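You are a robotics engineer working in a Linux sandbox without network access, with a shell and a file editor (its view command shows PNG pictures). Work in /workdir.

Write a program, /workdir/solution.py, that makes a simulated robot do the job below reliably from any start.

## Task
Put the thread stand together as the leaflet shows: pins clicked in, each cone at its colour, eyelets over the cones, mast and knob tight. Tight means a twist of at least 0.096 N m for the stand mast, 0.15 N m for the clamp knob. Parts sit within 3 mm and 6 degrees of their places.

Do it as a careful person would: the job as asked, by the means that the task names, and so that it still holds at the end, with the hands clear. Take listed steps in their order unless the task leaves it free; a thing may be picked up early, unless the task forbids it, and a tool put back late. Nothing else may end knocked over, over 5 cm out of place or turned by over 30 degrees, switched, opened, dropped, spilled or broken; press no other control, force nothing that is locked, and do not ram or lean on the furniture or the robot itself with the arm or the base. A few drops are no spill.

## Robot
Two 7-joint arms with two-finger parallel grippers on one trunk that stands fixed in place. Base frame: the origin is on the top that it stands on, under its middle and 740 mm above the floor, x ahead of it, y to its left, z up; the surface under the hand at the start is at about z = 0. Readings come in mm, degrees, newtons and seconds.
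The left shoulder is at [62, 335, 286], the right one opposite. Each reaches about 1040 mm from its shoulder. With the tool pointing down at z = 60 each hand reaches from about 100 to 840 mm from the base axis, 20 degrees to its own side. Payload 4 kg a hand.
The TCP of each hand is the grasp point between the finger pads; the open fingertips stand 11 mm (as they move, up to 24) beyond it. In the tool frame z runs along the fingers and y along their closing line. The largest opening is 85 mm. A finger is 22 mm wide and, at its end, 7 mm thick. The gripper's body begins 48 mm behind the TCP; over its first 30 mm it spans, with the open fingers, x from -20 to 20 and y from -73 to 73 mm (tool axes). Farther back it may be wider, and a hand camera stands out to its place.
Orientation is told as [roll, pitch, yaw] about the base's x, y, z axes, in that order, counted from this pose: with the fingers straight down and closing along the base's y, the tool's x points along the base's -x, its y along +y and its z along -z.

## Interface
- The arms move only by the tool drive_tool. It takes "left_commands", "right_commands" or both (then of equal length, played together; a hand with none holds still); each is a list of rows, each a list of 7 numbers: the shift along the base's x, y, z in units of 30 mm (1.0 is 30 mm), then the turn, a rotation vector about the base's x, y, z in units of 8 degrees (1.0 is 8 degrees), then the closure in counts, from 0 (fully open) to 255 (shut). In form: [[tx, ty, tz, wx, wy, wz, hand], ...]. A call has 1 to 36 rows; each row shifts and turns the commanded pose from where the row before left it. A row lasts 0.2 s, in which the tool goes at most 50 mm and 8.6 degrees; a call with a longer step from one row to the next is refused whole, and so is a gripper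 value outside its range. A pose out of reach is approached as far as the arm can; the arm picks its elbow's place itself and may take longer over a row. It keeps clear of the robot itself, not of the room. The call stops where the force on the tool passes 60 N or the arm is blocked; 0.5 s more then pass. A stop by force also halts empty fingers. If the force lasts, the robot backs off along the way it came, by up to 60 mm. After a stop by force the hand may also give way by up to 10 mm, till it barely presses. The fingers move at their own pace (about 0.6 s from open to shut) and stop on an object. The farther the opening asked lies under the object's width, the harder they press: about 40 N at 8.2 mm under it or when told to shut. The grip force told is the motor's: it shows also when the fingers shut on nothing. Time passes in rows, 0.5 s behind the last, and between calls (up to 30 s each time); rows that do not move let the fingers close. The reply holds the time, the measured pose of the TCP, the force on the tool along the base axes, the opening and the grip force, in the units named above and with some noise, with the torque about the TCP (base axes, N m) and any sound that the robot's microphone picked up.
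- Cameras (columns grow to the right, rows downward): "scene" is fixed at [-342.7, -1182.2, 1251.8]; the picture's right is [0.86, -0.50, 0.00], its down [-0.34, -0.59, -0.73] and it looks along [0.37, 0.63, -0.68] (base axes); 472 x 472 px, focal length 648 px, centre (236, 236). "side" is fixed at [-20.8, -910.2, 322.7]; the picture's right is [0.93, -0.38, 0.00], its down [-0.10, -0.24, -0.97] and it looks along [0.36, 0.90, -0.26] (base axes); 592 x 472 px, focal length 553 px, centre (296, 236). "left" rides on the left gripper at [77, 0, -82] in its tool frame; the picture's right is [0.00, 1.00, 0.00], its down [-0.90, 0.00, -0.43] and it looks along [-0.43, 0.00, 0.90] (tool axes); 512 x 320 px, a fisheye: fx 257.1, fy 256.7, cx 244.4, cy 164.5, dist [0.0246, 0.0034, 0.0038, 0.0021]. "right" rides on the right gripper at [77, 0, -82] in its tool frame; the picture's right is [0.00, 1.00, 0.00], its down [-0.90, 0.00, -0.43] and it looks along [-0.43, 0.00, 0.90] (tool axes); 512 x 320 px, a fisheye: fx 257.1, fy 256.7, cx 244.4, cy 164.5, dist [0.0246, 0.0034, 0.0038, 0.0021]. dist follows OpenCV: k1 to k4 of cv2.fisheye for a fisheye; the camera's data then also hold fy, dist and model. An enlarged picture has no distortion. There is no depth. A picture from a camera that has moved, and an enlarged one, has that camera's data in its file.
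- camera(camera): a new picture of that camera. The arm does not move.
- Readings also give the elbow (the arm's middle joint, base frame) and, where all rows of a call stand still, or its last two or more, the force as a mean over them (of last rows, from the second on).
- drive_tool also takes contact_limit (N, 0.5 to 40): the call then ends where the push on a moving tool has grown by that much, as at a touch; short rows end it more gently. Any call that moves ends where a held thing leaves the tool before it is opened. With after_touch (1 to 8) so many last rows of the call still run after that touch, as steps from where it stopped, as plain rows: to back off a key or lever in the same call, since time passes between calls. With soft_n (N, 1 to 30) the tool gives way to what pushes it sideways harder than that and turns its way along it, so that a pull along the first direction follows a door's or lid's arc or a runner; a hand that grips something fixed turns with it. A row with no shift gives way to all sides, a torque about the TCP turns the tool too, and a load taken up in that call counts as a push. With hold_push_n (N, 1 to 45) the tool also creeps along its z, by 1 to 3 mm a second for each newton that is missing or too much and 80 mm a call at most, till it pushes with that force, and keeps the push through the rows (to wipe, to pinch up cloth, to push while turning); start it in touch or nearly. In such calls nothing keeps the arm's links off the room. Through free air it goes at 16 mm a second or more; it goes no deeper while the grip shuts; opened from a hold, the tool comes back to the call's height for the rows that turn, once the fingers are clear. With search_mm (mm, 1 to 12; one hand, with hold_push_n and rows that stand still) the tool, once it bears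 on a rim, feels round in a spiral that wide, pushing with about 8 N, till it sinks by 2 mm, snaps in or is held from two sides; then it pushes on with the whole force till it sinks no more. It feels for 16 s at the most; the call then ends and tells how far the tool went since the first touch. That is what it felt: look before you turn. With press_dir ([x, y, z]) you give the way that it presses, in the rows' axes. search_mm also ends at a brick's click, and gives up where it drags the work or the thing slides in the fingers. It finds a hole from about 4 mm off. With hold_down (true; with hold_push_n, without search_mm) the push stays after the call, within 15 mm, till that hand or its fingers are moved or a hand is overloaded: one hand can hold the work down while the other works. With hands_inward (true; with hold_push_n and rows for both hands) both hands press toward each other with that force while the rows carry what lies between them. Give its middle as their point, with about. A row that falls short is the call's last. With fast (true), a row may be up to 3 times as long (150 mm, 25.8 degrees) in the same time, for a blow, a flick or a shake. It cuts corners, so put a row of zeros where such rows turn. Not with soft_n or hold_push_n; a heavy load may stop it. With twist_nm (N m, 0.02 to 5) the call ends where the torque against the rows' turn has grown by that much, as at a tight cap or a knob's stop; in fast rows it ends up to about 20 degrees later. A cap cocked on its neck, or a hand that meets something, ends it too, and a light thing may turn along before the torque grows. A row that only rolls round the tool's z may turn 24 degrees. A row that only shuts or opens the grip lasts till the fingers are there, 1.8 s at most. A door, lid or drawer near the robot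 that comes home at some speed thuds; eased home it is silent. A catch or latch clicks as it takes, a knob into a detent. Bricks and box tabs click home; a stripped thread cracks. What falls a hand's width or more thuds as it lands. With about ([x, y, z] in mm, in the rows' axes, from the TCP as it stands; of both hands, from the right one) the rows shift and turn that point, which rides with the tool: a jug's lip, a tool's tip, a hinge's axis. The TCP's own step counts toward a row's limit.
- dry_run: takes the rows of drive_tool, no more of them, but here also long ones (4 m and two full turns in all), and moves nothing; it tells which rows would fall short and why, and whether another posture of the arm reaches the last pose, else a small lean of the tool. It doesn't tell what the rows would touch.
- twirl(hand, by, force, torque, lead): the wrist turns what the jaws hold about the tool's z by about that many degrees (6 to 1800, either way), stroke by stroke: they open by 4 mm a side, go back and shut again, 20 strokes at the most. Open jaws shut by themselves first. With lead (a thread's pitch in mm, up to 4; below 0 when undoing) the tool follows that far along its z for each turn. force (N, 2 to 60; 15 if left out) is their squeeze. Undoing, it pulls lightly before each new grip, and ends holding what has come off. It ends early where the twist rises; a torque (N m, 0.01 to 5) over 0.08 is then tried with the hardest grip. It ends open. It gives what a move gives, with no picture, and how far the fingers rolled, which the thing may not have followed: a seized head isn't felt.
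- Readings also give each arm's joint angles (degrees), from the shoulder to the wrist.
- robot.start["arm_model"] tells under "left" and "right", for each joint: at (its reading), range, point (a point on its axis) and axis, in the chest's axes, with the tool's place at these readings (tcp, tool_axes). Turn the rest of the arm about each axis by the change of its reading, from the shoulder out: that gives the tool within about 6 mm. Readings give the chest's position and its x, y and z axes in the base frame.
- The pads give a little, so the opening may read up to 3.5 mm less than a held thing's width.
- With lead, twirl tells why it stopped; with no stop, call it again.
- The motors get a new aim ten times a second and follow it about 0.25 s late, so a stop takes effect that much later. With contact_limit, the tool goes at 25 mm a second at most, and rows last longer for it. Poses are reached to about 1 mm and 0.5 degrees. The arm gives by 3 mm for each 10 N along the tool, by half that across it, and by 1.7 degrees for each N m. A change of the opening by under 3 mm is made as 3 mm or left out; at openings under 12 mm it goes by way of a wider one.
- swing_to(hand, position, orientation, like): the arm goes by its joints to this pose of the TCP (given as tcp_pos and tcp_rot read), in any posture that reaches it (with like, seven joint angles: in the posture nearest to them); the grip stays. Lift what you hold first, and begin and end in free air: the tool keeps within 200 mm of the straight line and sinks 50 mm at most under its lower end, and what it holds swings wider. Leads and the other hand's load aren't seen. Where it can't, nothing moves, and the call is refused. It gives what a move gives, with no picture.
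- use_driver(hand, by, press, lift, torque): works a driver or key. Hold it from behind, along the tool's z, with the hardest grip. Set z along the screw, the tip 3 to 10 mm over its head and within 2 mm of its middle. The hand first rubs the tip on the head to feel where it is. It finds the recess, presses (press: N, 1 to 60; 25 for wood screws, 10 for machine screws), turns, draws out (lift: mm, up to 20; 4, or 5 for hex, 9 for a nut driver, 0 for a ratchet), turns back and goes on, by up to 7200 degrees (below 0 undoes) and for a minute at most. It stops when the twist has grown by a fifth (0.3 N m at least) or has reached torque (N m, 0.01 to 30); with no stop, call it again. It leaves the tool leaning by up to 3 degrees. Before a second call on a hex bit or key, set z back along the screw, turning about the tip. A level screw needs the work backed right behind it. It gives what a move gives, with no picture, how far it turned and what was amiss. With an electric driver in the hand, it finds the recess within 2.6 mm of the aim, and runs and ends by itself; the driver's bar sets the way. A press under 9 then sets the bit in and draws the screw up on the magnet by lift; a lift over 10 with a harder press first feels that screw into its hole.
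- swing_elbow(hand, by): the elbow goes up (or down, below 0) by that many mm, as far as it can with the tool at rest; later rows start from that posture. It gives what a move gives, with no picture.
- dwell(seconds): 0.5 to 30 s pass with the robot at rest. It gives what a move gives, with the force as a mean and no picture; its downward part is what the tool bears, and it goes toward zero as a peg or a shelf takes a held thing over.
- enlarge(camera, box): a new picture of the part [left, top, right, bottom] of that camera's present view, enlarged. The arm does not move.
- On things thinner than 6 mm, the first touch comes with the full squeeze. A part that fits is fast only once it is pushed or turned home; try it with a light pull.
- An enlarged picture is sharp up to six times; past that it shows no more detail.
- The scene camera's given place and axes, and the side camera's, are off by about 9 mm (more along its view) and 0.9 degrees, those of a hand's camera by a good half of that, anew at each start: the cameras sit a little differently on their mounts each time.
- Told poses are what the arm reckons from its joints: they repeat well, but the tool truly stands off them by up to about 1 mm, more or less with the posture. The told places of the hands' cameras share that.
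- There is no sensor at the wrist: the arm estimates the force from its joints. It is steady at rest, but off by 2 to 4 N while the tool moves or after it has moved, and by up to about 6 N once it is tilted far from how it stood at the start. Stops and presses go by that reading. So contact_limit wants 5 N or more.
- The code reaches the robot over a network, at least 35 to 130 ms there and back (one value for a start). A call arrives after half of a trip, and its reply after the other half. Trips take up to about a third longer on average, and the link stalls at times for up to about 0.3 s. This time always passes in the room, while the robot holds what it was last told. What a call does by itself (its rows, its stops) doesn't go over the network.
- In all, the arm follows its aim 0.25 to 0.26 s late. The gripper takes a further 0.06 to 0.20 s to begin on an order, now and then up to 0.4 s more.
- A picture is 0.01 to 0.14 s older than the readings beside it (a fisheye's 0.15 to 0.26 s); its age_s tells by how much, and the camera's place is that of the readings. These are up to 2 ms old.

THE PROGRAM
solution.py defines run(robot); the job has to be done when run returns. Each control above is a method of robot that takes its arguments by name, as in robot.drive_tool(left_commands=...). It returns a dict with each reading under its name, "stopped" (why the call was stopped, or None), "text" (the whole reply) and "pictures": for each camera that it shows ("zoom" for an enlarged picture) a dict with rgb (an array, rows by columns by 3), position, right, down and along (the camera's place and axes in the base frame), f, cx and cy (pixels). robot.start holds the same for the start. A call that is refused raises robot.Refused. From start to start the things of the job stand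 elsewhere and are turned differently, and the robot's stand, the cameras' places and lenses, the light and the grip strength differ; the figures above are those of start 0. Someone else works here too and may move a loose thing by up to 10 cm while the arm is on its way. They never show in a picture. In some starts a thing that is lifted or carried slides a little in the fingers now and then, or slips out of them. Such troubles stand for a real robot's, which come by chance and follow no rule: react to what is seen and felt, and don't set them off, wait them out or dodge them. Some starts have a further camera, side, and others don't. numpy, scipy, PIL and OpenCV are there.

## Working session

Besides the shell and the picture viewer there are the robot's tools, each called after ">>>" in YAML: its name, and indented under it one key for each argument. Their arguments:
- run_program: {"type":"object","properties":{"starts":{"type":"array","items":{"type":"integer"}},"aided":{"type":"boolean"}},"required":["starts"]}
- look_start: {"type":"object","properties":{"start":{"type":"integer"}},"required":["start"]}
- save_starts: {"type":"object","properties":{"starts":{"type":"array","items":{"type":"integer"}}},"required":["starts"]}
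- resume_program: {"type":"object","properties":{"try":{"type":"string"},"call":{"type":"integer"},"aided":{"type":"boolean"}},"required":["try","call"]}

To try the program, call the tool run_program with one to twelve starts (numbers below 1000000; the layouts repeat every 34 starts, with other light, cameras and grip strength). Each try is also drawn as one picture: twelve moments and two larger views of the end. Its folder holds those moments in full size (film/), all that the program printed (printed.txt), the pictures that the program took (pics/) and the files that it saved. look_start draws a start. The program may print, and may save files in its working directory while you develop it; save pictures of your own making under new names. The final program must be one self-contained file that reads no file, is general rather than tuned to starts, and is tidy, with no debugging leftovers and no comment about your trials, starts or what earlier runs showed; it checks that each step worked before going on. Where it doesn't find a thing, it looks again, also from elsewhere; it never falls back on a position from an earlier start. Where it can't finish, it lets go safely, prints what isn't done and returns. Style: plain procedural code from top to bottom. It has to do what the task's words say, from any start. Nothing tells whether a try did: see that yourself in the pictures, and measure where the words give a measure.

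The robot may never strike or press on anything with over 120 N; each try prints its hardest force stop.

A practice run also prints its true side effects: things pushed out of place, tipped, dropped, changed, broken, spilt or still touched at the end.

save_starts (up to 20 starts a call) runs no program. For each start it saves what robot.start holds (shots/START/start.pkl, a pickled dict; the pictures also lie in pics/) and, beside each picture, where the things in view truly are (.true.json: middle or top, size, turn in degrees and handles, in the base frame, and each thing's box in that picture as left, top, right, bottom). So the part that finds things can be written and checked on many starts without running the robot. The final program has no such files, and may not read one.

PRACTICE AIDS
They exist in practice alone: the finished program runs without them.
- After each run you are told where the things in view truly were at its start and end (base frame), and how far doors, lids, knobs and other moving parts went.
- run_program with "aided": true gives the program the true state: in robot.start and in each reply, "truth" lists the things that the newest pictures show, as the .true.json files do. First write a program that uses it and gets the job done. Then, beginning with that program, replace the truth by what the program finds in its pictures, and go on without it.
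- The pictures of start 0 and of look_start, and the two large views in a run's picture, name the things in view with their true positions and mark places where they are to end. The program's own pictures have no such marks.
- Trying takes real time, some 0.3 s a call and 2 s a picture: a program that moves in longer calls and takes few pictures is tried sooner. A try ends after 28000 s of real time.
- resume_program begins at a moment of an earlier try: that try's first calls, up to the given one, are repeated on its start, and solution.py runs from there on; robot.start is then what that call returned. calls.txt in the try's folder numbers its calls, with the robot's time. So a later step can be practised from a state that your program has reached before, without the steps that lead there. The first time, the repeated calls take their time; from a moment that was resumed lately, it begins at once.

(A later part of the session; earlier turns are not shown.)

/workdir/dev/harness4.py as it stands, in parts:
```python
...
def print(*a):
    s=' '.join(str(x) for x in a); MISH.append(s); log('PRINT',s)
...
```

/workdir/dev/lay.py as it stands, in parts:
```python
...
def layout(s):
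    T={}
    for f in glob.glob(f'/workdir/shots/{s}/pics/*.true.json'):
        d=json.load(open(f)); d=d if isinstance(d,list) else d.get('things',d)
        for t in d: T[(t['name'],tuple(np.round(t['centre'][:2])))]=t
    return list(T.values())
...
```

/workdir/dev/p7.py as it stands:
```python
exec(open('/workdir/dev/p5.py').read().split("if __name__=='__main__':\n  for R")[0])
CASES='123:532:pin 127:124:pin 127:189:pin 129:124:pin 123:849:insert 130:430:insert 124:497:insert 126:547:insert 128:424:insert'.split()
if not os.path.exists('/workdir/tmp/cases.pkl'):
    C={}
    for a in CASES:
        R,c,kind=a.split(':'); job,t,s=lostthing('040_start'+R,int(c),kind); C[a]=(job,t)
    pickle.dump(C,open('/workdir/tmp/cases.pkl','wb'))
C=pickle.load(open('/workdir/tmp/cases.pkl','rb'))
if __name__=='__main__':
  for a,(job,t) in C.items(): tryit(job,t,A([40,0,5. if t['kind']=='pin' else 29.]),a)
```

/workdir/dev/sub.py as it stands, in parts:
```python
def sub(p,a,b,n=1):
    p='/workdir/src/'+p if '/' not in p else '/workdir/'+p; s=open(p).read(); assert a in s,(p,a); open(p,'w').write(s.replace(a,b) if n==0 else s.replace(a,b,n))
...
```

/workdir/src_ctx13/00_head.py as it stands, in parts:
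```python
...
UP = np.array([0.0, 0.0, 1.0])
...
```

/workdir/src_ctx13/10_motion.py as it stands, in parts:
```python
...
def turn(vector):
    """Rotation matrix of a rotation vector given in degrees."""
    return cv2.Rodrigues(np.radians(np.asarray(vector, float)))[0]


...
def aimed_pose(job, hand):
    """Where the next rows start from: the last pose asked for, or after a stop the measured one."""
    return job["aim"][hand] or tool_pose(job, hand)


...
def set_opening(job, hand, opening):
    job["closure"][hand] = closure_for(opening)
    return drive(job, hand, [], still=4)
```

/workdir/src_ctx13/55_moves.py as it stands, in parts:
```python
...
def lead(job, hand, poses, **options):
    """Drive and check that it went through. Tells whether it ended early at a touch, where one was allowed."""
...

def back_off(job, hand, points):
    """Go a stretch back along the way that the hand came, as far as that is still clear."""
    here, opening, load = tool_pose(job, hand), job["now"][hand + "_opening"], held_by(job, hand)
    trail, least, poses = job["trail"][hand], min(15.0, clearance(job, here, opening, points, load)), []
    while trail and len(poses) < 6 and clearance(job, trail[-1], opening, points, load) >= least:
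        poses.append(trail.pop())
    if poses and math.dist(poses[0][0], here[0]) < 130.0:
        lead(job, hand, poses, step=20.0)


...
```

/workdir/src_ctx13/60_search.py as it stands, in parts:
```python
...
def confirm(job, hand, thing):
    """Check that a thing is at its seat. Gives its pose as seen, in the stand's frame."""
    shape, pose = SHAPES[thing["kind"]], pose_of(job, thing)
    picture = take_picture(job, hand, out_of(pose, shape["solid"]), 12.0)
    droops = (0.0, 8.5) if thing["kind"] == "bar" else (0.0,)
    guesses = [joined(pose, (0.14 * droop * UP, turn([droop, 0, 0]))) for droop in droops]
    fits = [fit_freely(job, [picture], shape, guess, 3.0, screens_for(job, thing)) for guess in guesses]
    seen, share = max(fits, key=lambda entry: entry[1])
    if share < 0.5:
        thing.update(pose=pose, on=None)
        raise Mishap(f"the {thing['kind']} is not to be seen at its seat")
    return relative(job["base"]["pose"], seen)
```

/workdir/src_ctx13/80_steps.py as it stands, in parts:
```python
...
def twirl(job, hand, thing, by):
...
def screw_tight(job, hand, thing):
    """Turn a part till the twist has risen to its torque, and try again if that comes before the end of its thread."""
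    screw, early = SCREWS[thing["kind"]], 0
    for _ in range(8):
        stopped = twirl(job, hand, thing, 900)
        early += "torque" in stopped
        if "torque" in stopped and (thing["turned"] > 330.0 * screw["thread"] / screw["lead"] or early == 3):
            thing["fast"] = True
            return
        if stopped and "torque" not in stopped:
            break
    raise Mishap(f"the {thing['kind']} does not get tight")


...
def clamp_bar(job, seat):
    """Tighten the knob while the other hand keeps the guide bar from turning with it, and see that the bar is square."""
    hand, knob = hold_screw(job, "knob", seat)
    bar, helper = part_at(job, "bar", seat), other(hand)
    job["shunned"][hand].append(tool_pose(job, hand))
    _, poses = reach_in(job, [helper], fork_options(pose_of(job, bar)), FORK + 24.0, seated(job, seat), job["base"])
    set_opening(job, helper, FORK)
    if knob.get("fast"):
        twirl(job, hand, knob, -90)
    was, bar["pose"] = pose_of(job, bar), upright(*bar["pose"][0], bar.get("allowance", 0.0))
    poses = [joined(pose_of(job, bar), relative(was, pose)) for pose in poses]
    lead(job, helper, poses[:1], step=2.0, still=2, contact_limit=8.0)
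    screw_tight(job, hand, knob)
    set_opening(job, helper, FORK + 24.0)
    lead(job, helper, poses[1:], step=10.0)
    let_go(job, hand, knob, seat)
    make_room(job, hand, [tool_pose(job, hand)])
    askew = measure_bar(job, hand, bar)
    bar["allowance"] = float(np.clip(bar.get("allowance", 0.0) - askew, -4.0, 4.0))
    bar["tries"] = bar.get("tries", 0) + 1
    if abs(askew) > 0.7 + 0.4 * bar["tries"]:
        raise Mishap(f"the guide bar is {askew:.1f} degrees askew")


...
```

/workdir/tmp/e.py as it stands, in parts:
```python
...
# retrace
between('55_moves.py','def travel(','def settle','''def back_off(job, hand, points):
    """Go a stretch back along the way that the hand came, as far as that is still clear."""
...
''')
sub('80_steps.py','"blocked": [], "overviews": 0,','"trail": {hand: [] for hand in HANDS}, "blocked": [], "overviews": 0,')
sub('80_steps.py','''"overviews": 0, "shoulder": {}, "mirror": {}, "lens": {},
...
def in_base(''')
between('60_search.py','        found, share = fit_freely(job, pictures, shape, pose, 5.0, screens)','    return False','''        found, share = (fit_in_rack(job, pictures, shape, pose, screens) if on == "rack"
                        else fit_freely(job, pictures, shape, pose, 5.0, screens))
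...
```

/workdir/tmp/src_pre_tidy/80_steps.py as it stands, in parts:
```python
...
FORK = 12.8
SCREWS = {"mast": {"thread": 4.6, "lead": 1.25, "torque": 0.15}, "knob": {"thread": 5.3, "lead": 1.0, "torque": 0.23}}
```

```bash
cd /workdir && python3 - <<'E'
import sys; sys.path.insert(0,'dev')
from sub import sub
sub('60_search.py','(0.14 * droop * UP, turn([droop, 0, 0]))','(droop * np.array([0.0, 0.12, 0.14]), turn([droop, 0, 0]))')
sub('80_steps.py','''before the end of its thread."""
    screw, early = SCREWS[thing["kind"]], 0
    for _ in range(8):
        stopped = twirl(job, hand, thing, 900)
''','''before the end of its thread.

    After a short first turn the open hand winds back each time, so that its strokes keep off the wrist's end stop."""
    screw, early = SCREWS[thing["kind"]], 0
    for by in [100] + 7 * [900]:
        stopped = twirl(job, hand, thing, by)
''')
sub('80_steps.py','''        if stopped and "torque" not in stopped:
            break
''','''        if stopped and "torque" not in stopped:
            break
        roll_wrist(job, hand, -75.0)
''')
sub('80_steps.py','''    set_opening(job, helper, FORK)
''','''    job["shunned"][hand].pop()
    set_opening(job, helper, FORK)
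''')
sub('55_moves.py','''def back_off(''','''def roll_wrist(job, hand, angle):
    """Turn the tool about its own axis till the wrist's last joint stands at about an angle."""
    (place, axes), roll = aimed_pose(job, hand), (job["now"][hand + "_joint angles"] * job["mirror"][hand])[6]
    lead(job, hand, [(place, axes @ turn([0, 0, (angle - roll) * k / 3])) for k in (1, 2, 3)])


def back_off(''')
E
cat dev/off.py | head -40; cat dev/lay.py; python3 - <<'E'
import sys; sys.path.insert(0,'/workdir/dev')
from lay import layout
for t in layout(5): print(t)
E
tail -30 runs/037_start107/log.txt | cut -c1-200
```

```text
import glob,pickle,time,sys,os
for f in sorted(glob.glob('/workdir/src/*.py')): exec(compile(open(f).read(),f,'exec'))
A=np.array; np.set_printoptions(suppress=True,precision=2,linewidth=200)
def up(x,y,z=0,yaw=0): return (A([x,y,z],float),turn([0,0,yaw]))
RUNS=sorted(glob.glob('/workdir/runs/019_*'))
def load(R):
    G=pickle.load(open(R+'/geo.pkl','rb')); job=dict(mount={h:np.zeros(6) for h in HANDS},shoulder=G['shoulder'],lens=G['lens'],things=[])
    if os.path.exists(R+'/mount.pkl'): job['mount']=pickle.load(open(R+'/mount.pkl','rb'))
    return G,job
def tbase(G):
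    t=[t for t in G['truth'] if t['name']=='stand base'][0]; R=turn([0,0,t['yaw']]); return (A([*t['centre'][:2],0])-14*R[:,1],R)
def overlay(job,pic,shape,pose,im=None,col=(0,255,0)):
    cam=camera_of(pic,job['mount'][pic['hand']]); e=visible_edges(pic,cam,shape,pose,()); im=pic['rgb'].copy() if im is None else im
    for u,v in project(cam,out_of(pose,e[:,:3])): cv2.circle(im,(int(round(u*8)),int(round(v*8))),5,col,-1,cv2.LINE_AA,3)
    return im
def mont(ims,cols,path='/workdir/tmp/m.png',scale=1):
    ims=[np.dstack([i]*3) if i.ndim==2 else i for i in ims]; ims=[np.clip(i*255,0,255).astype(np.uint8) if i.dtype!=np.uint8 else i for i in ims]
    ims+=[ims[0]*0]*(-len(ims)%cols); M=np.vstack([np.hstack(ims[k:k+cols]) for k in range(0,len(ims),cols)])
    cv2.imwrite(path,cv2.resize(M,None,fx=scale,fy=scale,interpolation=cv2.INTER_AREA)[...,::-1])
import json,glob,numpy as np,cv2
def layout(s):
    T={}
    for f in glob.glob(f'/workdir/shots/{s}/pics/*.true.json'):
        d=json.load(open(f)); d=d if isinstance(d,list) else d.get('things',d)
        for t in d: T[(t['name'],tuple(np.round(t['centre'][:2])))]=t
    return list(T.values())
if __name__=='__main__':
    print(json.load(open('/workdir/shots/0/pics/000_scene.true.json')).__repr__()[:1500])
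    ims=[]
    for s in range(34):
        im=np.full((250,330,3),255,np.uint8); P=lambda p:(int(165-p[1]/4.4),int(215-p[0]/4.4))
        for y in (330,-330): cv2.circle(im,P((60,y)),11,(0,0,0),1); cv2.circle(im,P((60,y)),54,(200,200,200),1)
        for t in layout(s):
            c=np.array(t['centre'][:2]); n=t['name']; a=np.radians(t['yaw']); R=np.array([[np.cos(a),-np.sin(a)],[np.sin(a),np.cos(a)]])
            if n in('stand base','guide bar'):
                w,h=t['size'][:2]; pts=[P(c+R@[i*w/2,j*h/2]) for i,j in((1,1),(1,-1),(-1,-1),(-1,1))]; cv2.polylines(im,[np.array(pts)],True,(0,0,0) if n[0]=='g' else (200,0,0),1)
                if n[0]=='s': cv2.circle(im,P(c+R@[0,42]),2,(0,0,255),-1)
            else: cv2.circle(im,P(c),int(max(2,t['size'][0]/8.8)),{'felt pad':(90,90,90),'thread cone':(0,0,220),'cone insert':(0,160,0)}.get(n,(255,0,255)),-1)
        cv2.putText(im,str(s),(5,15),0,0.5,(0,0,0)); cv2.rectangle(im,(0,0),(329,249),(0,0,0)); ims.append(im)
    ims+=[ims[0]*0]*2
    cv2.imwrite('/workdir/tmp/lay.png',np.vstack([np.hstack(ims[k:k+6]) for k in range(0,36,6)]))
{'name': 'stand base', 'centre': [383.0, 5.0, 17.0], 'size': [330.0, 116.0, 34.0], 'yaw': -179.0, 'tilt': 0, 'foot_top_z': [0.0, 34.0], 'box': [148, 6, 239, 197]}
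{'name': 'felt pad', 'centre': [-91.0, 32.0, 5.0], 'size': [58.0, 58.0, 9.0], 'yaw': 95.0, 'tilt': 0, 'foot_top_z': [0.0, 9.0], 'box': [213, -141, 228, -137]}
{'name': 'cone insert', 'centre': [501.0, 120.0, 22.0], 'size': [34.0, 34.0, 44.0], 'yaw': 148.0, 'tilt': 0, 'foot_top_z': [0.0, 44.0], 'box': [257, 161, 276, 186]}
{'name': 'thread cone', 'centre': [839.0, -94.0, 54.0], 'size': [56.0, 56.0, 108.0], 'yaw': 162.0, 'tilt': 0, 'foot_top_z': [0.0, 108.0], 'box': [161, 276, 192, 322]}
{'name': 'felt pad', 'centre': [187.0, -336.0, 5.0], 'size': [58.0, 58.0, 9.0], 'yaw': 149.0, 'tilt': 0, 'foot_top_z': [0.0, 9.0], 'box': [15, 4, 48, 44]}
{'name': 'cone insert', 'centre': [759.0, 14.0, 22.0], 'size': [34.0, 34.0, 44.0], 'yaw': -119.0, 'tilt': 0, 'foot_top_z': [0.0, 44.0], 'box': [210, 262, 224, 281]}
{'name': 'thread cone', 'centre': [632.0, -133.0, 54.0], 'size': [56.0, 56.0, 108.0], 'yaw': -170.0, 'tilt': 0, 'foot_top_z': [0.0, 108.0], 'box': [142, 212, 162, 247]}
{'name': 'felt pad', 'centre': [250.0, 149.0, 5.0], 'size': [58.0, 58.0, 9.0], 'yaw': 118.0, 'tilt': 0, 'foot_top_z': [0.0, 9.0], 'box': [269, 9, 307, 48]}
{'name': 'cone insert', 'centre': [473.0, 185.0, 22.0], 'size': [34.0, 34.0, 44.0], 'yaw': -3.0, 'tilt': 0, 'foot_top_z': [0.0, 44.0], 'box': [292, 147, 312, 172]}
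{'name': 'thread cone', 'centre': [652.0, 15.0, 54.0], 'size': [56.0, 56.0, 108.0], 'yaw': -66.0, 'tilt': 0, 'foot_top_z': [0.0, 108.0], 'box': [198, 222, 228, 274]}
{'name': 'felt pad', 'centre': [158.0, 247.0, 5.0], 'size': [58.0, 58.0, 9.0], 'yaw': -150.0, 'tilt': 0, 'foot_top_z': [0.0, 9.0], 'box': [326, -40, 369, 1]}
{'name': 'cone insert', 'centre': [722.0, 222.0, 22.0], 'size': [34.0, 34.0, 44.0], 'yaw': 127.0, 'tilt': 0, 'foot_top_z': [0.0, 44.0], 'box': [298, 248, 315, 271]}
{'name': 'thread cone', 'centre': [720.0, -96.0, 54.0], 'size': [56.0, 56.0, 108.0], 'yaw': -69.0, 'tilt': 0, 'foot_top_z': [0.0, 108.0], 'box': [148, 242, 184, 292]}
{'name': 'guide bar', 'centre': [450.0, -114.0, 5.0], 'size': [260.0, 78.0, 10.0], 'yaw': -180.0, 'tilt': 0, 'foot_top_z': [0.0, 10.0], 'box': [122, 72, 171, 206]}
{'name': 'spool pin', 'centre': [240.0, -145.0, 56.0], 'size': [8.0, 8.0, 100.0], 'yaw': -90.0, 'tilt': 0, 'foot_top_z': [6.0, 106.0], 'box': [75, 21, 109, 41]}
{'name': 'spool pin', 'centre': [195.0, -145.0, 56.0], 'size': [8.0, 8.0, 100.0], 'yaw': -90.0, 'tilt': 0, 'foot_top_z': [6.0, 106.0], 'box': [71, -11, 110, 16]}
[462 612]    dry_r r [ 194.5 -146.3  189.4] [   0.    -0.1 -179.9] F[-0.5 -1.4  1.6] op 7.9/41.3 q[25, 0, -27, 131, 0, 48, -52] ['right hand would fall short: row 15, 16, 17, 18, 19, 20, 21, 22, 23, 2
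[463 612]    dry_r r [ 194.5 -146.3  189.4] [   0.    -0.1 -179.9] F[-0.5 -1.4  1.6] op 7.9/41.3 q[25, 0, -27, 131, 0, 48, -52] ['right hand would fall short: row 17, 18, 19, 20, 21, 22, 23, 24, 25 (r
[464 612]    dry_r r [ 194.5 -146.3  189.4] [   0.    -0.1 -179.9] F[-0.5 -1.4  1.6] op 7.9/41.3 q[25, 0, -27, 131, 0, 48, -52] ['right hand would fall short: row 30, 31, 32, 33 (row 30: the arm would
[465 612]    dry_r r [ 194.5 -146.3  189.4] [   0.    -0.1 -179.9] F[-0.5 -1.4  1.6] op 7.9/41.3 q[25, 0, -27, 131, 0, 48, -52] ['right hand would fall short: row 5, 6, 7 (row 5: the arm would meet th
[466 612]    dry_r r [ 194.5 -146.3  189.4] [   0.    -0.1 -179.9] F[-0.5 -1.4  1.6] op 7.9/41.3 q[25, 0, -27, 131, 0, 48, -52] ['right hand would fall short: row 16, 17, 18, 19, 20, 21, 22, 23, 24, 2
[467 612]    dry_r r [ 194.5 -146.3  189.4] [   0.    -0.1 -179.9] F[-0.5 -1.4  1.6] op 7.9/41.3 q[25, 0, -27, 131, 0, 48, -52] ['right hand would fall short: row 31, 32, 33 (row 31: the arm would mee
[468 612]    dry_r r [ 194.5 -146.3  189.4] [   0.    -0.1 -179.9] F[-0.5 -1.4  1.6] op 7.9/41.3 q[25, 0, -27, 131, 0, 48, -52] ['right hand would fall short: row 6, 7, 8 (row 6: the arm would meet th
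[469 612]    dry_r r [ 194.5 -146.3  189.4] [   0.    -0.1 -179.9] F[-0.5 -1.4  1.6] op 7.9/41.3 q[25, 0, -27, 131, 0, 48, -52] ['right hand would fall short: row 18, 19, 20, 21, 22, 23, 24, 25, 26, 2
[469 612] PRINT the pin at the green mark: the right hand has no clear way
[470 612]    dry_r r [ 194.5 -146.3  189.4] [   0.    -0.1 -179.9] F[-0.5 -1.4  1.6] op 7.9/41.3 q[25, 0, -27, 131, 0, 48, -52] ['right hand would fall short: row 5, 6, 7, 8 (row 5: the arm would meet
[471 612]    dry_r r [ 194.5 -146.3  189.4] [   0.    -0.1 -179.9] F[-0.5 -1.4  1.6] op 7.9/41.3 q[25, 0, -27, 131, 0, 48, -52] ['right hand would fall short: row 6, 7, 8, 9 (row 6: the arm would meet
[472 612]    dry_r r [ 194.5 -146.3  189.4] [   0.    -0.1 -179.9] F[-0.5 -1.4  1.6] op 7.9/41.3 q[25, 0, -27, 131, 0, 48, -52] ['right hand would fall short: row 12, 13, 14 (row 12: the arm would mee
[473 612]    dry_r r [ 194.5 -146.3  189.4] [   0.    -0.1 -179.9] F[-0.5 -1.4  1.6] op 7.9/41.3 q[25, 0, -27, 131, 0, 48, -52] ['right hand would fall short: row 5, 6, 7 (row 5: the arm would meet th
[474 612]    dry_r r [ 194.5 -146.3  189.4] [   0.    -0.1 -179.9] F[-0.5 -1.4  1.6] op 7.9/41.3 q[25, 0, -27, 131, 0, 48, -52] ['right hand would fall short: row 6, 7, 8, 9 (row 6: the arm would meet
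[475 612]    dry_r r [ 194.5 -146.3  189.4] [   0.    -0.1 -179.9] F[-0.5 -1.4  1.6] op 7.9/41.3 q[25, 0, -27, 131, 0, 48, -52] ['right hand would fall short: row 13, 14, 15 (row 13: the arm would mee
[476 612]    dry_r r [ 194.5 -146.3  189.4] [   0.    -0.1 -179.9] F[-0.5 -1.4  1.6] op 7.9/41.3 q[25, 0, -27, 131, 0, 48, -52] ['right hand would fall short: row 6, 7, 8 (row 6: the arm would meet th
[477 612]    dry_r r [ 194.5 -146.3  189.4] [   0.    -0.1 -179.9] F[-0.5 -1.4  1.6] op 7.9/41.3 q[25, 0, -27, 131, 0, 48, -52] ['right hand would fall short: row 8, 9, 10, 11 (row 8: the arm would me
[477 612] PRINT the pin at the green mark: the right hand has no clear way
[477 612] ===== clearing the hands
[478 612]    dry_r r [ 194.5 -146.3  189.4] [   0.    -0.1 -179.9] F[-0.5 -1.4  1.6] op 7.9/41.3 q[25, 0, -27, 131, 0, 48, -52] ['every row is in reach']
[480 646]    dry_r l [332.3  55.4 289.7] [ -0.2  15.1 134.5] F[-0.3  0.5  1.4] op 85.2/0.1 q[59, 1, 15, 110, 0, 52, 1] ['every row is in reach']
[481 650] ===== clearing the hands
[481 650] PUT DOWN right
[482 650]    dry_r r [ 349.9 -329.3  469.8] [  -0.1   -0.2 -179.9] F[ 0.3 -0.7 -0.8] op 7.9/42.0 q[3, -2, 3, 78, 0, 103, 0] ['every row is in reach']
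[484 657] held pin [ 0.7 -0.1 87.4] d [0.  0.1 0.1] tilt 0.4 share 0.96 true off [ 1.4 -0.6 -0.4] tilt 0
[485 657]    dry_r r [383.8 150.3 182. ] [   0.2   -0.2 -120. ] F[-0.3 -2.2  0. ] op 7.9/41.9 q[46, 44, -19, 66, 14, 71, -5] ['every row is in reach']
[487 660] held pin [ 0.7 -0.2 87.4] d [ 0.1 -0.  -0. ] tilt 0.2 share 0.94 true off [ 1.7 -1.  -0.1] tilt 0
[488 666]    drive r [384.7 150.6  87.1] [  -0.3   -0.3 -120. ] F[-0.3 -1.1  3.7] op 7.9/41.8 q[46, 50, -17, 73, 15, 59, -6] []
[491 671]    dry_r r [384.9 150.7 183. ] [  -0.3   -0.2 -120. ] F[-1.  -1.8  0. ] op 27.6/0.0 q[46, 44, -18, 66, 13, 72, -4] ['every row is in reach']
[492 678] PRINT not done: the pin at the green mark, the pin at the yellow mark, the pin at the blue mark, the pad at the red mark, the pad at the green mark, the pad at the yellow mark, the pad at th
```

>>> look_start:
  start: 5

```text
t: 0.0
left_tcp_pos: [368.3, 77.5, 348.3]
left_tcp_rot: [-0.1, -0.1, 0.2]
left_force: [0.0, 0.0, 0.0]
left_moment: [0.0, 0.0, 0.0]
left_opening: 85.2
left_gripper_force: 0.1
left_joint angles: [25.4, 12.7, -17.7, 85.0, 3.9, 82.7, 136.7]
left_elbow: [145.1, 296.0, 697.0]
right_tcp_pos: [394.9, -235.9, 338.6]
right_tcp_rot: [0.0, 0.0, 0.0]
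right_force: [0.0, 0.0, 0.0]
right_moment: [0.0, 0.0, 0.0]
right_opening: 85.2
right_gripper_force: 0.1
right_joint angles: [-25.2, 8.9, -47.2, 94.0, 6.6, 79.9, 157.2]
right_elbow: [111.9, -361.9, 702.2]
chest position: [0.1, -0.1, 285.7]
chest axes: [[1.0, 0.0, 0.0], [0.0, 1.0, 0.0], [0.0, 0.0, 1.0]]
pictures: runs/046_start5/pics/000_scene.png, runs/046_start5/pics/000_right.png, runs/046_start5/pics/000_left.png, runs/046_start5/pics/000_side.png
```

View /workdir/runs/046_start5/pics/000_scene.png

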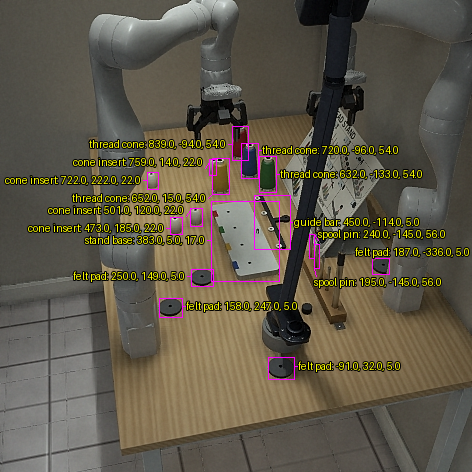

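```bash
cd /workdir; grep -E "=====|PRINT|spot |PICK" runs/037_start107/log.txt | cut -c1-140 | head -50; grep -o "row [0-9]*: the arm would[^)]*)" runs/037_start107/log.txt | sed 's/row [0-9]*//' | sort | uniq -c; ls runs/037_start107/ | grep -E '^(job|view)' | tr '\n' ' '
```

```text
[8 15] ===== the first look
[37 52] spot base (array([380.7,  18.3,   0. ]), -178, 0) 0.45 cpu 2
[37 52] spot leaflet (array([ 468.9, -187.7,    0. ]), 179, 0) 0.76 cpu 2
[37 52] spot rack (array([ 244.8, -141.1,    0. ]), -180, 0) 0.60 cpu 3
[87 120] spot base (array([382.9,  18.8,   0. ]), -179, 0) 1.18 cpu 2
[87 120] spot leaflet (array([ 459.8, -185.9,    0. ]), 179, 0) 0.97 cpu 2
[87 120] spot rack (array([ 239.9, -145.7,    0. ]), 180, 0) 0.98 cpu 3
[87 120] spot bar (array([ 450.3, -141. ,    0. ]), 180, 0) 1.12 cpu 1
[87 120] spot red cone (array([838.2, -95.7,   0. ]), 0, 0) 0.84 cpu 0
[87 120] spot green cone (array([ 632.5, -133.4,    0. ]), 0, 0) 0.85 cpu 0
[87 120] spot yellow cone (array([652.5,  13.7,   0. ]), 0, 0) 0.84 cpu 0
[87 120] spot blue cone (array([720.1, -96.8,   0. ]), 0, 0) 0.86 cpu 0
[87 120] spot pad (array([250.5, 148.8,   0. ]), 0, 0) 0.95 cpu 0
[87 120] spot pad (array([159. , 246.3,   0. ]), 0, 0) 0.92 cpu 0
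[87 120] spot pad (array([ 187.4, -336.5,    0. ]), 0, 0) 0.44 cpu 0
[87 120] spot pad (array([ 187.4, -336.5,    0. ]), 0, 0) 0.44 cpu 0
[87 120] spot insert (array([472.8, 184.1,   0. ]), 0, 0) 0.94 cpu 1
[87 120] spot insert (array([722.1, 220.9,   0. ]), 0, 0) 0.93 cpu 1
[87 120] spot insert (array([500.5, 119.5,   0. ]), 0, 0) 0.92 cpu 1
[87 120] spot insert (array([758.3,  12.3,   0. ]), 0, 0) 0.89 cpu 1
[87 120] spot knob (array([ 71.3, -83.1,   0. ]), 0, 0) 1.01 cpu 0
[87 120] ===== the pin at the red mark
[87 120] PICK pin right [ 239.9 -145.7    6. ] yaw,pitch [180.  -0.]
[379 553] PRINT the pin at the red mark: the pin does not go on
[400 584] ===== the pin at the green mark
[400 584] PICK pin right [ 194.9 -145.6    6. ] yaw,pitch [180.  -0.]
[421 612] PRINT the pin at the green mark: the right hand has no clear way
[429 612] PRINT the pin at the green mark: the right hand has no clear way
[437 612] PRINT the pin at the green mark: the right hand has no clear way
[445 612] PRINT the pin at the green mark: the right hand has no clear way
[453 612] PRINT the pin at the green mark: the right hand has no clear way
[461 612] PRINT the pin at the green mark: the right hand has no clear way
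[469 612] PRINT the pin at the green mark: the right hand has no clear way
[477 612] PRINT the pin at the green mark: the right hand has no clear way
[477 612] ===== clearing the hands
[481 650] ===== clearing the hands
[492 678] PRINT not done: the pin at the green mark, the pin at the yellow mark, the pin at the blue mark, the pad at the red mark, the pad 
job008.pkl job087.pkl job400.pkl job477.pkl job481.pkl view037.pkl view087.pkl 
```

```bash
cd /workdir && sed -n '/===== the pin at the red/,/PRINT/p' runs/037_start107/log.txt | cut -c1-200 | head -24; echo ...;  sed -n '/PRINT the pin at the red/,/no clear way/p' runs/037_start107/log.txt | cut -c1-260 | head -40; grep -h -o "the arm would meet[^)\"']*" runs/0[34]*/log.txt | sort | uniq -c; cat dev/p2.py | head -30; cat dev/p8.py
```

```text
[87 120] ===== the pin at the red mark
[87 120] plan pin seat 5.8 right cpu 0
[87 120] plan pin seat 9.1 right cpu 0
[87 120] plan pin seat 26.8 left cpu 0
[87 120] plan pin seat 51.6 left cpu 1
[87 120] PICK pin right [ 239.9 -145.7    6. ] yaw,pitch [180.  -0.]
[88 120]    dry_r r [ 349.7 -329.7  470.8] [  0.   -0.1 180. ] F[ 0.  -2.2  0.9] op 85.2/0.2 q[-8, -1, -8, 78, 0, 103, 0] ['every row is in reach']
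[90 124] fit pin [ 239.3 -145.7    6. ] 179.9 d [-0.6  0.   0. ] share 0.84
[91 130]    drive r [ 240.1 -146.4  105.1] [ -0.1  -0.1 179.9] F[-0.4 -2.9  0.5] op 27.6/0.0 q[20, 18, -30, 136, 18, 29, -65] []
[95 135] fit pin [ 239.3 -145.5    6. ] 179.9 d [0.  0.2 0. ] share 0.76
[96 138]    drive r [ 239.3 -144.9   94.2] [ -0.1   0.  179.9] F[-0.1 -1.1  0.7] op 27.6/0.0 q[22, 19, -28, 137, 20, 26, -68] []
[102 146] held pin [ 0.3 -0.3 87.8] d [ 0.1 -0.3 -0.2] tilt 0.4 share 0.91 true off [ 0.9 -0.8  0.1] tilt 0
[102 146]   picked r [ 239.2 -146.   188.9] [  0.1   0.  180. ] F[-0.2 -0.1  0. ] op 7.9/41.8 q[11, 4, -35, 127, 3, 48, -49]
[103 146]    dry_r r [ 239.2 -146.   188.9] [  0.1   0.  180. ] F[-0.2 -0.1  0. ] op 7.9/41.8 q[11, 4, -35, 127, 3, 48, -49] ['every row is in reach']
[105 153] fit base [382.9  18.    0. ] -178.7 d [ 0.  -0.8  0. ] share 1.00
[106 153] held pin [ 0.2 -0.1 87.5] d [-0.1  0.2 -0.3] tilt 0.1 share 1.00 true off [ 1.3 -0.9 -0.3] tilt 0
[108 157] fit ring [502.3  20.9  19.7] 0.0 d [-0.5  0.1  0. ] share 1.00
[109 158]   over [502.3  20.9  19.7]
[116 169]    drive r [503.5  21.  106.2] [  -0.1   -0.7 -148.6] F[ 0.  -2.5  0.4] op 7.6/41.8 q[22, 49, -30, 74, 25, 62, -24] ['stopped in row 9 (right hand): the force on the tool changed by as much 
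[121 176]    drive r [505.5  22.5 109.8] [   0.    -0.8 -148.6] F[-1.2 -3.   0.8] op 7.6/41.3 q[23, 49, -30, 73, 25, 63, -24] ['stopped in row 5 (right hand): the force on the tool changed by as much 
[124 181]    drive r [501.5  20.6 107.2] [   0.1   -0.4 -148.6] F[ 1.3 -0.7 -0.1] op 7.9/41.2 q[22, 49, -29, 75, 25, 62, -24] ['stopped in row 8 (right hand): the force on the tool changed by as much 
[132 193]    drive r [505.1  20.6 106.4] [  -0.4   -0.7 -148.6] F[ 1.  -0.3  0.6] op 7.9/42.2 q[22, 49, -29, 74, 24, 62, -23] ['stopped in row 8 (right hand): the force on the tool changed by as much 
[143 209]    drive r [502.6  23.4 106.8] [   1.1   -0.3 -148.8] F[ 0.4 -0.5  0.8] op 7.9/41.1 q[24, 49, -28, 75, 25, 62, -25] ['stopped in row 9 (right hand): the force on the tool changed by as much 
[160 233]    drive r [503.   18.3 106.5] [  -1.1   -0.3 -148.9] F[0.7 0.8 2. ] op 7.9/41.5 q[22, 49, -29, 76, 23, 61, -23] ['stopped in row 9 (right hand): the force on the tool changed by as much as 
...
[379 553] PRINT the pin at the red mark: the pin does not go on
[381 554]    dry_r r [501.   24.3 131.9] [   1.8   -1.  -149.2] F[ 0.6 -0.9 -0.6] op 7.9/41.8 q[27, 47, -24, 72, 21, 66, -23] ['every row is in reach']
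[383 557] fit base [382.7  17.9  -0.3] -178.7 d [-0.1 -0.   0. ] share 1.00
[384 557] held pin [ 1.2  0.  96.7] d [1.  0.1 9.2] tilt 0.9 share 0.96 true off [ 1.6 -1.3 -1.1] tilt 1
[386 561] fit ring [502.8  20.7  19.8] 0.0 d [0.  0.1 0. ] share 0.97
[387 562]   over [502.8  20.7  19.8]
[390 568]    drive r [504.2  20.9 112.8] [  -0.2   -1.5 -148.7] F[ 0.6 -0.4  1.1] op 7.9/42.1 q[25, 48, -24, 73, 19, 63, -20] ['stopped in row 12 (right hand): the force on the tool changed by as much as was asked; the comm']
[391 570]    drive r [504.3  21.1 112.6] [  -0.2   -1.6 -148.7] F[-0.4 -1.4  5.7] op 7.9/42.3 q[25, 48, -24, 73, 19, 63, -20] []
[392 571]    drive r [504.6  21.3 108.9] [  -0.2   -1.7 -148.7] F[-0.6 -1.   3.5] op 7.9/42.1 q[25, 49, -24, 73, 19, 63, -20] []
[393 573]    drive r [504.9  21.6 108.1] [  -0.2   -1.6 -148.7] F[-1.2 -2.   6.9] op 7.9/42.2 q[25, 49, -24, 73, 19, 63, -20] []
[394 574]    drive r [506.   21.6 107. ] [  -0.5   -1.5 -148.8] F[-0.6 -2.1  8.5] op 7.9/42.3 q[25, 49, -24, 73, 19, 63, -20] []
[395 576]    drive r [506.4  21.9 104.8] [  -0.5   -1.2 -148.8] F[ 0.1  0.4 10.7] op 7.9/41.7 q[25, 49, -24, 73, 19, 62, -20] []
[396 577]    drive r [506.4  21.9 102.5] [  -0.5   -1.2 -148.8] F[-1.  -1.9 12.1] op 7.9/42.1 q[25, 49, -24, 74, 19, 61, -20] ['heard: snap']
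[397 578]    drive r [506.4  22.  102.5] [  -0.5   -1.2 -148.8] F[-0.2 -2.3 13.6] op 7.9/41.7 q[25, 49, -24, 74, 19, 61, -20] []
[398 580]    drive r [504.6  20.9 102.3] [  -0.5   -1.3 -148.8] F[ 2.3 -1.4  0.4] op 7.9/42.2 q[25, 49, -24, 74, 19, 62, -20] []
[400 584] ===== the pin at the green mark
[400 584] plan pin seat 8.8 right cpu 0
[400 584] plan pin seat 26.7 left cpu 0
[400 584] plan pin seat 50.2 left cpu 1
[400 584] PICK pin right [ 194.9 -145.6    6. ] yaw,pitch [180.  -0.]
[401 584]    dry_r r [504.5  21.  164.7] [  -0.5   -1.4 -148.8] F[-0.5 -1.9 -1. ] op 23.6/0.2 q[25, 45, -25, 69, 17, 70, -19] ['every row is in reach']
[403 592] fit pin [ 194.7 -145.7    6. ] 179.9 d [-0.2 -0.   0. ] share 0.81
[404 598]    drive r [ 194.2 -146.3  105.4] [   0.    0. -180.] F[-0.4 -1.9 -0.6] op 27.6/0.1 q[32, 14, -25, 141, 13, 26, -68] []
[406 599] fit pin [ 194.1 -145.5    6. ] 179.9 d [-0.5  0.1  0. ] share 0.79
[407 602]    drive r [ 193.8 -144.9   93.8] [   0.    0. -180.] F[-0.5 -0.3 -0.6] op 27.6/0.0 q[34, 16, -22, 141, 15, 23, -71] []
[413 612] held pin [ 0.6 -0.2 87.3] d [ 0.6 -0.2 -0.4] tilt 0.3 share 0.94 true off [ 0.2 -0.   0.1] tilt 0
[413 612]   picked r [ 194.5 -146.3  189.4] [   0.    -0.1 -179.9] F[-0.5 -1.4  1.6] op 7.9/41.3 q[25, 0, -27, 131, 0, 48, -52]
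[414 612]    dry_r r [ 194.5 -146.3  189.4] [   0.    -0.1 -179.9] F[-0.5 -1.4  1.6] op 7.9/41.3 q[25, 0, -27, 131, 0, 48, -52] ['right hand would fall short: row 5, 6, 7, 8 (row 5: the arm would meet the other arm; short by ']
[415 612]    dry_r r [ 194.5 -146.3  189.4] [   0.    -0.1 -179.9] F[-0.5 -1.4  1.6] op 7.9/41.3 q[25, 0, -27, 131, 0, 48, -52] ['right hand would fall short: row 6, 7, 8, 9 (row 6: the arm would meet the other arm; short by ']
[416 612]    dry_r r [ 194.5 -146.3  189.4] [   0.    -0.1 -179.9] F[-0.5 -1.4  1.6] op 7.9/41.3 q[25, 0, -27, 131, 0, 48, -52] ['right hand would fall short: row 12, 13, 14 (row 12: the arm would meet the other arm; short by']
[417 612]    dry_r r [ 194.5 -146.3  189.4] [   0.    -0.1 -179.9] F[-0.5 -1.4  1.6] op 7.9/41.3 q[25, 0, -27, 131, 0, 48, -52] ['right hand would fall short: row 5, 6, 7 (row 5: the arm would meet the other arm; short by 17.']
[418 612]    dry_r r [ 194.5 -146.3  189.4] [   0.    -0.1 -179.9] F[-0.5 -1.4  1.6] op 7.9/41.3 q[25, 0, -27, 131, 0, 48, -52] ['right hand would fall short: row 6, 7, 8, 9 (row 6: the arm would meet the other arm; short by ']
[419 612]    dry_r r [ 194.5 -146.3  189.4] [   0.    -0.1 -179.9] F[-0.5 -1.4  1.6] op 7.9/41.3 q[25, 0, -27, 131, 0, 48, -52] ['right hand would fall short: row 13, 14, 15 (row 13: the arm would meet the other arm; short by']
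[420 612]    dry_r r [ 194.5 -146.3  189.4] [   0.    -0.1 -179.9] F[-0.5 -1.4  1.6] op 7.9/41.3 q[25, 0, -27, 131, 0, 48, -52] ['right hand would fall short: row 6, 7, 8 (row 6: the arm would meet the other arm; short by 16.']
[421 612]    dry_r r [ 194.5 -146.3  189.4] [   0.    -0.1 -179.9] F[-0.5 -1.4  1.6] op 7.9/41.3 q[25, 0, -27, 131, 0, 48, -52] ['right hand would fall short: row 8, 9, 10, 11 (row 8: the arm would meet the other arm; short b']
[421 612] PRINT the pin at the green mark: the right hand has no clear way
      1 the arm would meet
      1 the arm would meet the
      3 the arm would meet the 
      3 the arm would meet the oth
      9 the arm would meet the othe
      2 the arm would meet the other a
      8 the arm would meet the other ar
      3 the arm would meet the other arm; s
      4 the arm would meet the other arm; sh
      1 the arm would meet the other arm; sho
      5 the arm would meet the other arm; shor
      5 the arm would meet the other arm; short
      4 the arm would meet the other arm; short b
     15 the arm would meet the other arm; short by
     15 the arm would meet the other arm; short by 
      1 the arm would meet the other arm; short by 1
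     21 the arm would meet the other arm; short by 10.0 mm and 0.0 deg
      1 the arm would meet the other arm; short by 11.0 mm and 0.0 degrees; no clea
      1 the arm would meet the other arm; short by 12.0
      1 the arm would meet the other arm; short by 12.0 mm and 0.0 degrees; no 
      1 the arm would meet the other arm; short by 12.0 mm and 1.0 degrees; no 
      1 the arm would meet the other arm; short by 13.0 mm and 0.0 degrees;
      1 the arm would meet the other arm; short by 13.0 mm and 0.0 degrees; no clea
      1 the arm would meet the other arm; short by 13.0 mm and 4.0 
      1 the arm would meet the other arm; short by 14.0
      1 the arm would meet the other arm; short by 14.0 mm and 
      1 the arm would meet the other arm; short by 14.0 mm and 0.0 degr
      1 the arm would meet the other arm; short by 14.0 mm and 1.0 
      1 the arm would meet the other arm; short by 15
      1 the arm would meet the other arm; short by 15.0 mm and 
      8 the arm would meet the other arm; short by 16.
      1 the arm would meet the other arm; short by 16.0 mm 
      8 the arm would meet the other arm; short by 17.
      1 the arm would meet the other arm; short by 17.0 mm 
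      1 the arm would meet the other arm; short by 18.0 mm 
      1 the arm would meet the other arm; short by 19.0
      1 the arm would meet the other arm; short by 19.0 mm and 1.0 degrees; no clea
      1 the arm would meet the other arm; short by 20.0 mm 
      1 the arm would meet the other arm; short by 20.0 mm and 2.0 degr
      1 the arm would meet the other arm; short by 21.0 mm 
      1 the arm would meet the other arm; short by 21.0 mm and 2.0 degrees; no 
      1 the arm would meet the other arm; short by 22.0 mm and 2.0 degr
      1 the arm would meet the other arm; short by 23.0 mm and 2.0 degrees;
      1 the arm would meet the other arm; short by 24.0 mm and 0.0 degrees; no clear postur
      1 the arm would meet the other arm; short by 26.0 mm and 1.0 degrees; no clear postur
      1 the arm would meet the other arm; short by 27.0 mm and 2.0 degrees;
      1 the arm would meet the other arm; short by 27.0 mm and 2.0 degrees; no 
      1 the arm would meet the other arm; short by 28.0 mm and 1.0 degrees; no clear postur
      1 the arm would meet the other arm; short by 29.0 mm and 2.0 
      1 the arm would meet the other arm; short by 29.0 mm and 2.0 degrees; no clea
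      1 the arm would meet the other arm; short by 29.0 mm and 3.0 degrees;
      1 the arm would meet the other arm; short by 31.0 mm and 0.0 degrees; no clear po
      1 the arm would meet the other arm; short by 32.0 mm and 3.0 degr
      1 the arm would meet the other arm; short by 34.0 mm and 0.0 degrees; no clear p
      1 the arm would meet the other arm; short by 4.0 mm and 0.0 degrees; no clear
      1 the arm would meet the other arm; short by 5.0 mm and 0.0 degr
      1 the arm would meet the other arm; short by 5.0 mm and 0.0 degrees; 
      1 the arm would meet the other arm; short by 7.0 mm and 0.0 degre
      1 the arm would meet the other arm; short by 7.0 mm and 0.0 degrees; no c
      1 the arm would meet the other arm; short by 8.0 
      1 the arm would meet the other arm; short by 9.0 mm and 0.0 degrees; no c
      3 the arm would meet the rob
      2 the arm would meet the robo
      9 the arm would meet the robot
exec(open('/workdir/dev/off.py').read())
def jobat(R,c):
    R=f'/workdir/runs/{R}/'; f=max(glob.glob(R+'job*.pkl'),key=lambda f:int(f.split('job')[-1][:-4]) if int(f.split('job')[-1][:-4])<=c else 0)
    job=pickle.load(open(f,'rb')); job['shunned']={h:[] for h in HANDS}; job['blocked']=[]; return job
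def lie(kind,x,y,yaw,floor=0,tilt=90): return joined(upright(x,y,0,yaw),stance(SHAPES[kind],tilt,floor)[0])
def tryit(job,thing,seat,tag):
    t0=time.time(); a=plan(job,thing,seat); b=plan(job,thing,None); msg=f"{tag}: seat {a[0]:.0f} table {b[0]:.0f} ({time.time()-t0:.0f}s)"
    if not a[1] and not b[1]:
        without=[thing]+[job['base']]*bool(solid_of(job,thing)[:,2].min()>12); points=obstacles(job,without); t0=time.time()
        for k,(way,length) in enumerate(shoves(job,thing,points)):
            o=shove_options(thing,way,length); r=[easiest(job,h,o,0.0,points,BASE_TOP) for h in HANDS]
            if any(x[0] for x in r):
                p=min(r,key=lambda e:e[1]); was=thing['pose']; thing['pose']=shifted(was,length*way)
                msg+=f" shove#{k} {heading(way):.0f} {length:.0f} cost {p[1]:.0f} pitch {tool_angles(p[0][0][1])[1]:.0f} -> seat {plan(job,thing,seat)[0]:.0f} table {plan(job,thing,None)[0]:.0f}"; thing['pose']=was; break
        else: msg+=' NO SHOVE'
        msg+=f' ({time.time()-t0:.0f}s)'
    print(msg,flush=True)
if __name__=='__main__':
    job=jobat('038_start113',620); t=[t for t in job['things'] if t['kind']=='insert' and t['on']!='stand'][0]; tryit(job,t,A([120,0,29.]),'insert')
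    job=jobat('038_start113',1400); m=job['things'][-1]; m.update(on='table',pose=(A([526.4,-410.6,7.7]),turn([0,0,180])@turn([0,90,0]))); tryit(job,m,A([0,56,20.]),'mast')
    p=plan(job,m,None); m['pose']=joined(p[3][0],held_as(m,p[2][0])); print(m['pose'][0],m['pose'][1][:,2]); tryit(job,m,A([0,56,20.]),'mast2')
    job=jobat('038_start112',1600); m=job['things'][-1]; m.update(on='table',pose=lie('mast',527,-379,90)); tryit(job,m,A([0,56,20.]),'mast3')
    job=jobat('038_start112',90); pin=[t for t in job['things'] if t['kind']=='pin'][1]; rack=job['things'][2]['pose']; base=job['base']['pose']; leaf=job['things'][1]['pose']
    for tag,fr,x,y,yaw in [('rack',rack,50,24.5,0),('rack',rack,100,-24.5,0),('rack',rack,170,24.5,0),('rack',rack,170,-24.5,0),('base',base,0,76.5,0),('base',base,0,-48.5,0),('base end',base,169.5,14,90),('leaf',leaf,0,-3,0)]:
        pin.update(on='table',pose=joined(fr,lie('pin',x,y,yaw))); tryit(job,pin,A([-120,0,5.]),f'pin {tag} {x} {y}')
exec(open('/workdir/dev/p7.py').read().split("if __name__=='__main__':\n  for a")[0])
def plot(job,t,title,half=250):
    p=obstacles(job,[t]); p=p[p[:,2]<340]; s=solid_of(job,t); c=s.mean(0); im=np.full((400,400,3),255,np.uint8)
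    px=lambda q:(int(200-(q[1]-c[1])*200/half),int(200-(q[0]-c[0])*200/half))
    for q in p[np.argsort(p[:,2])]: cv2.circle(im,px(q),1,(0,int(max(0,220-q[2]*2)),int(min(255,q[2]*2))),-1)
    for q in s: cv2.circle(im,px(q),1,(255,0,0),-1)
    cv2.putText(im,title+f' {c[:2].round()} z{s[:,2].min():.0f} t{t["pose"][1][2,2]:.2f}',(3,14),0,.42,(0,0,0),1); im[[0,-1]]=0; im[:,[0,-1]]=0
    return im
if __name__=='__main__': mont([plot(job,t,a) for a,(job,t) in C.items()],3)
```

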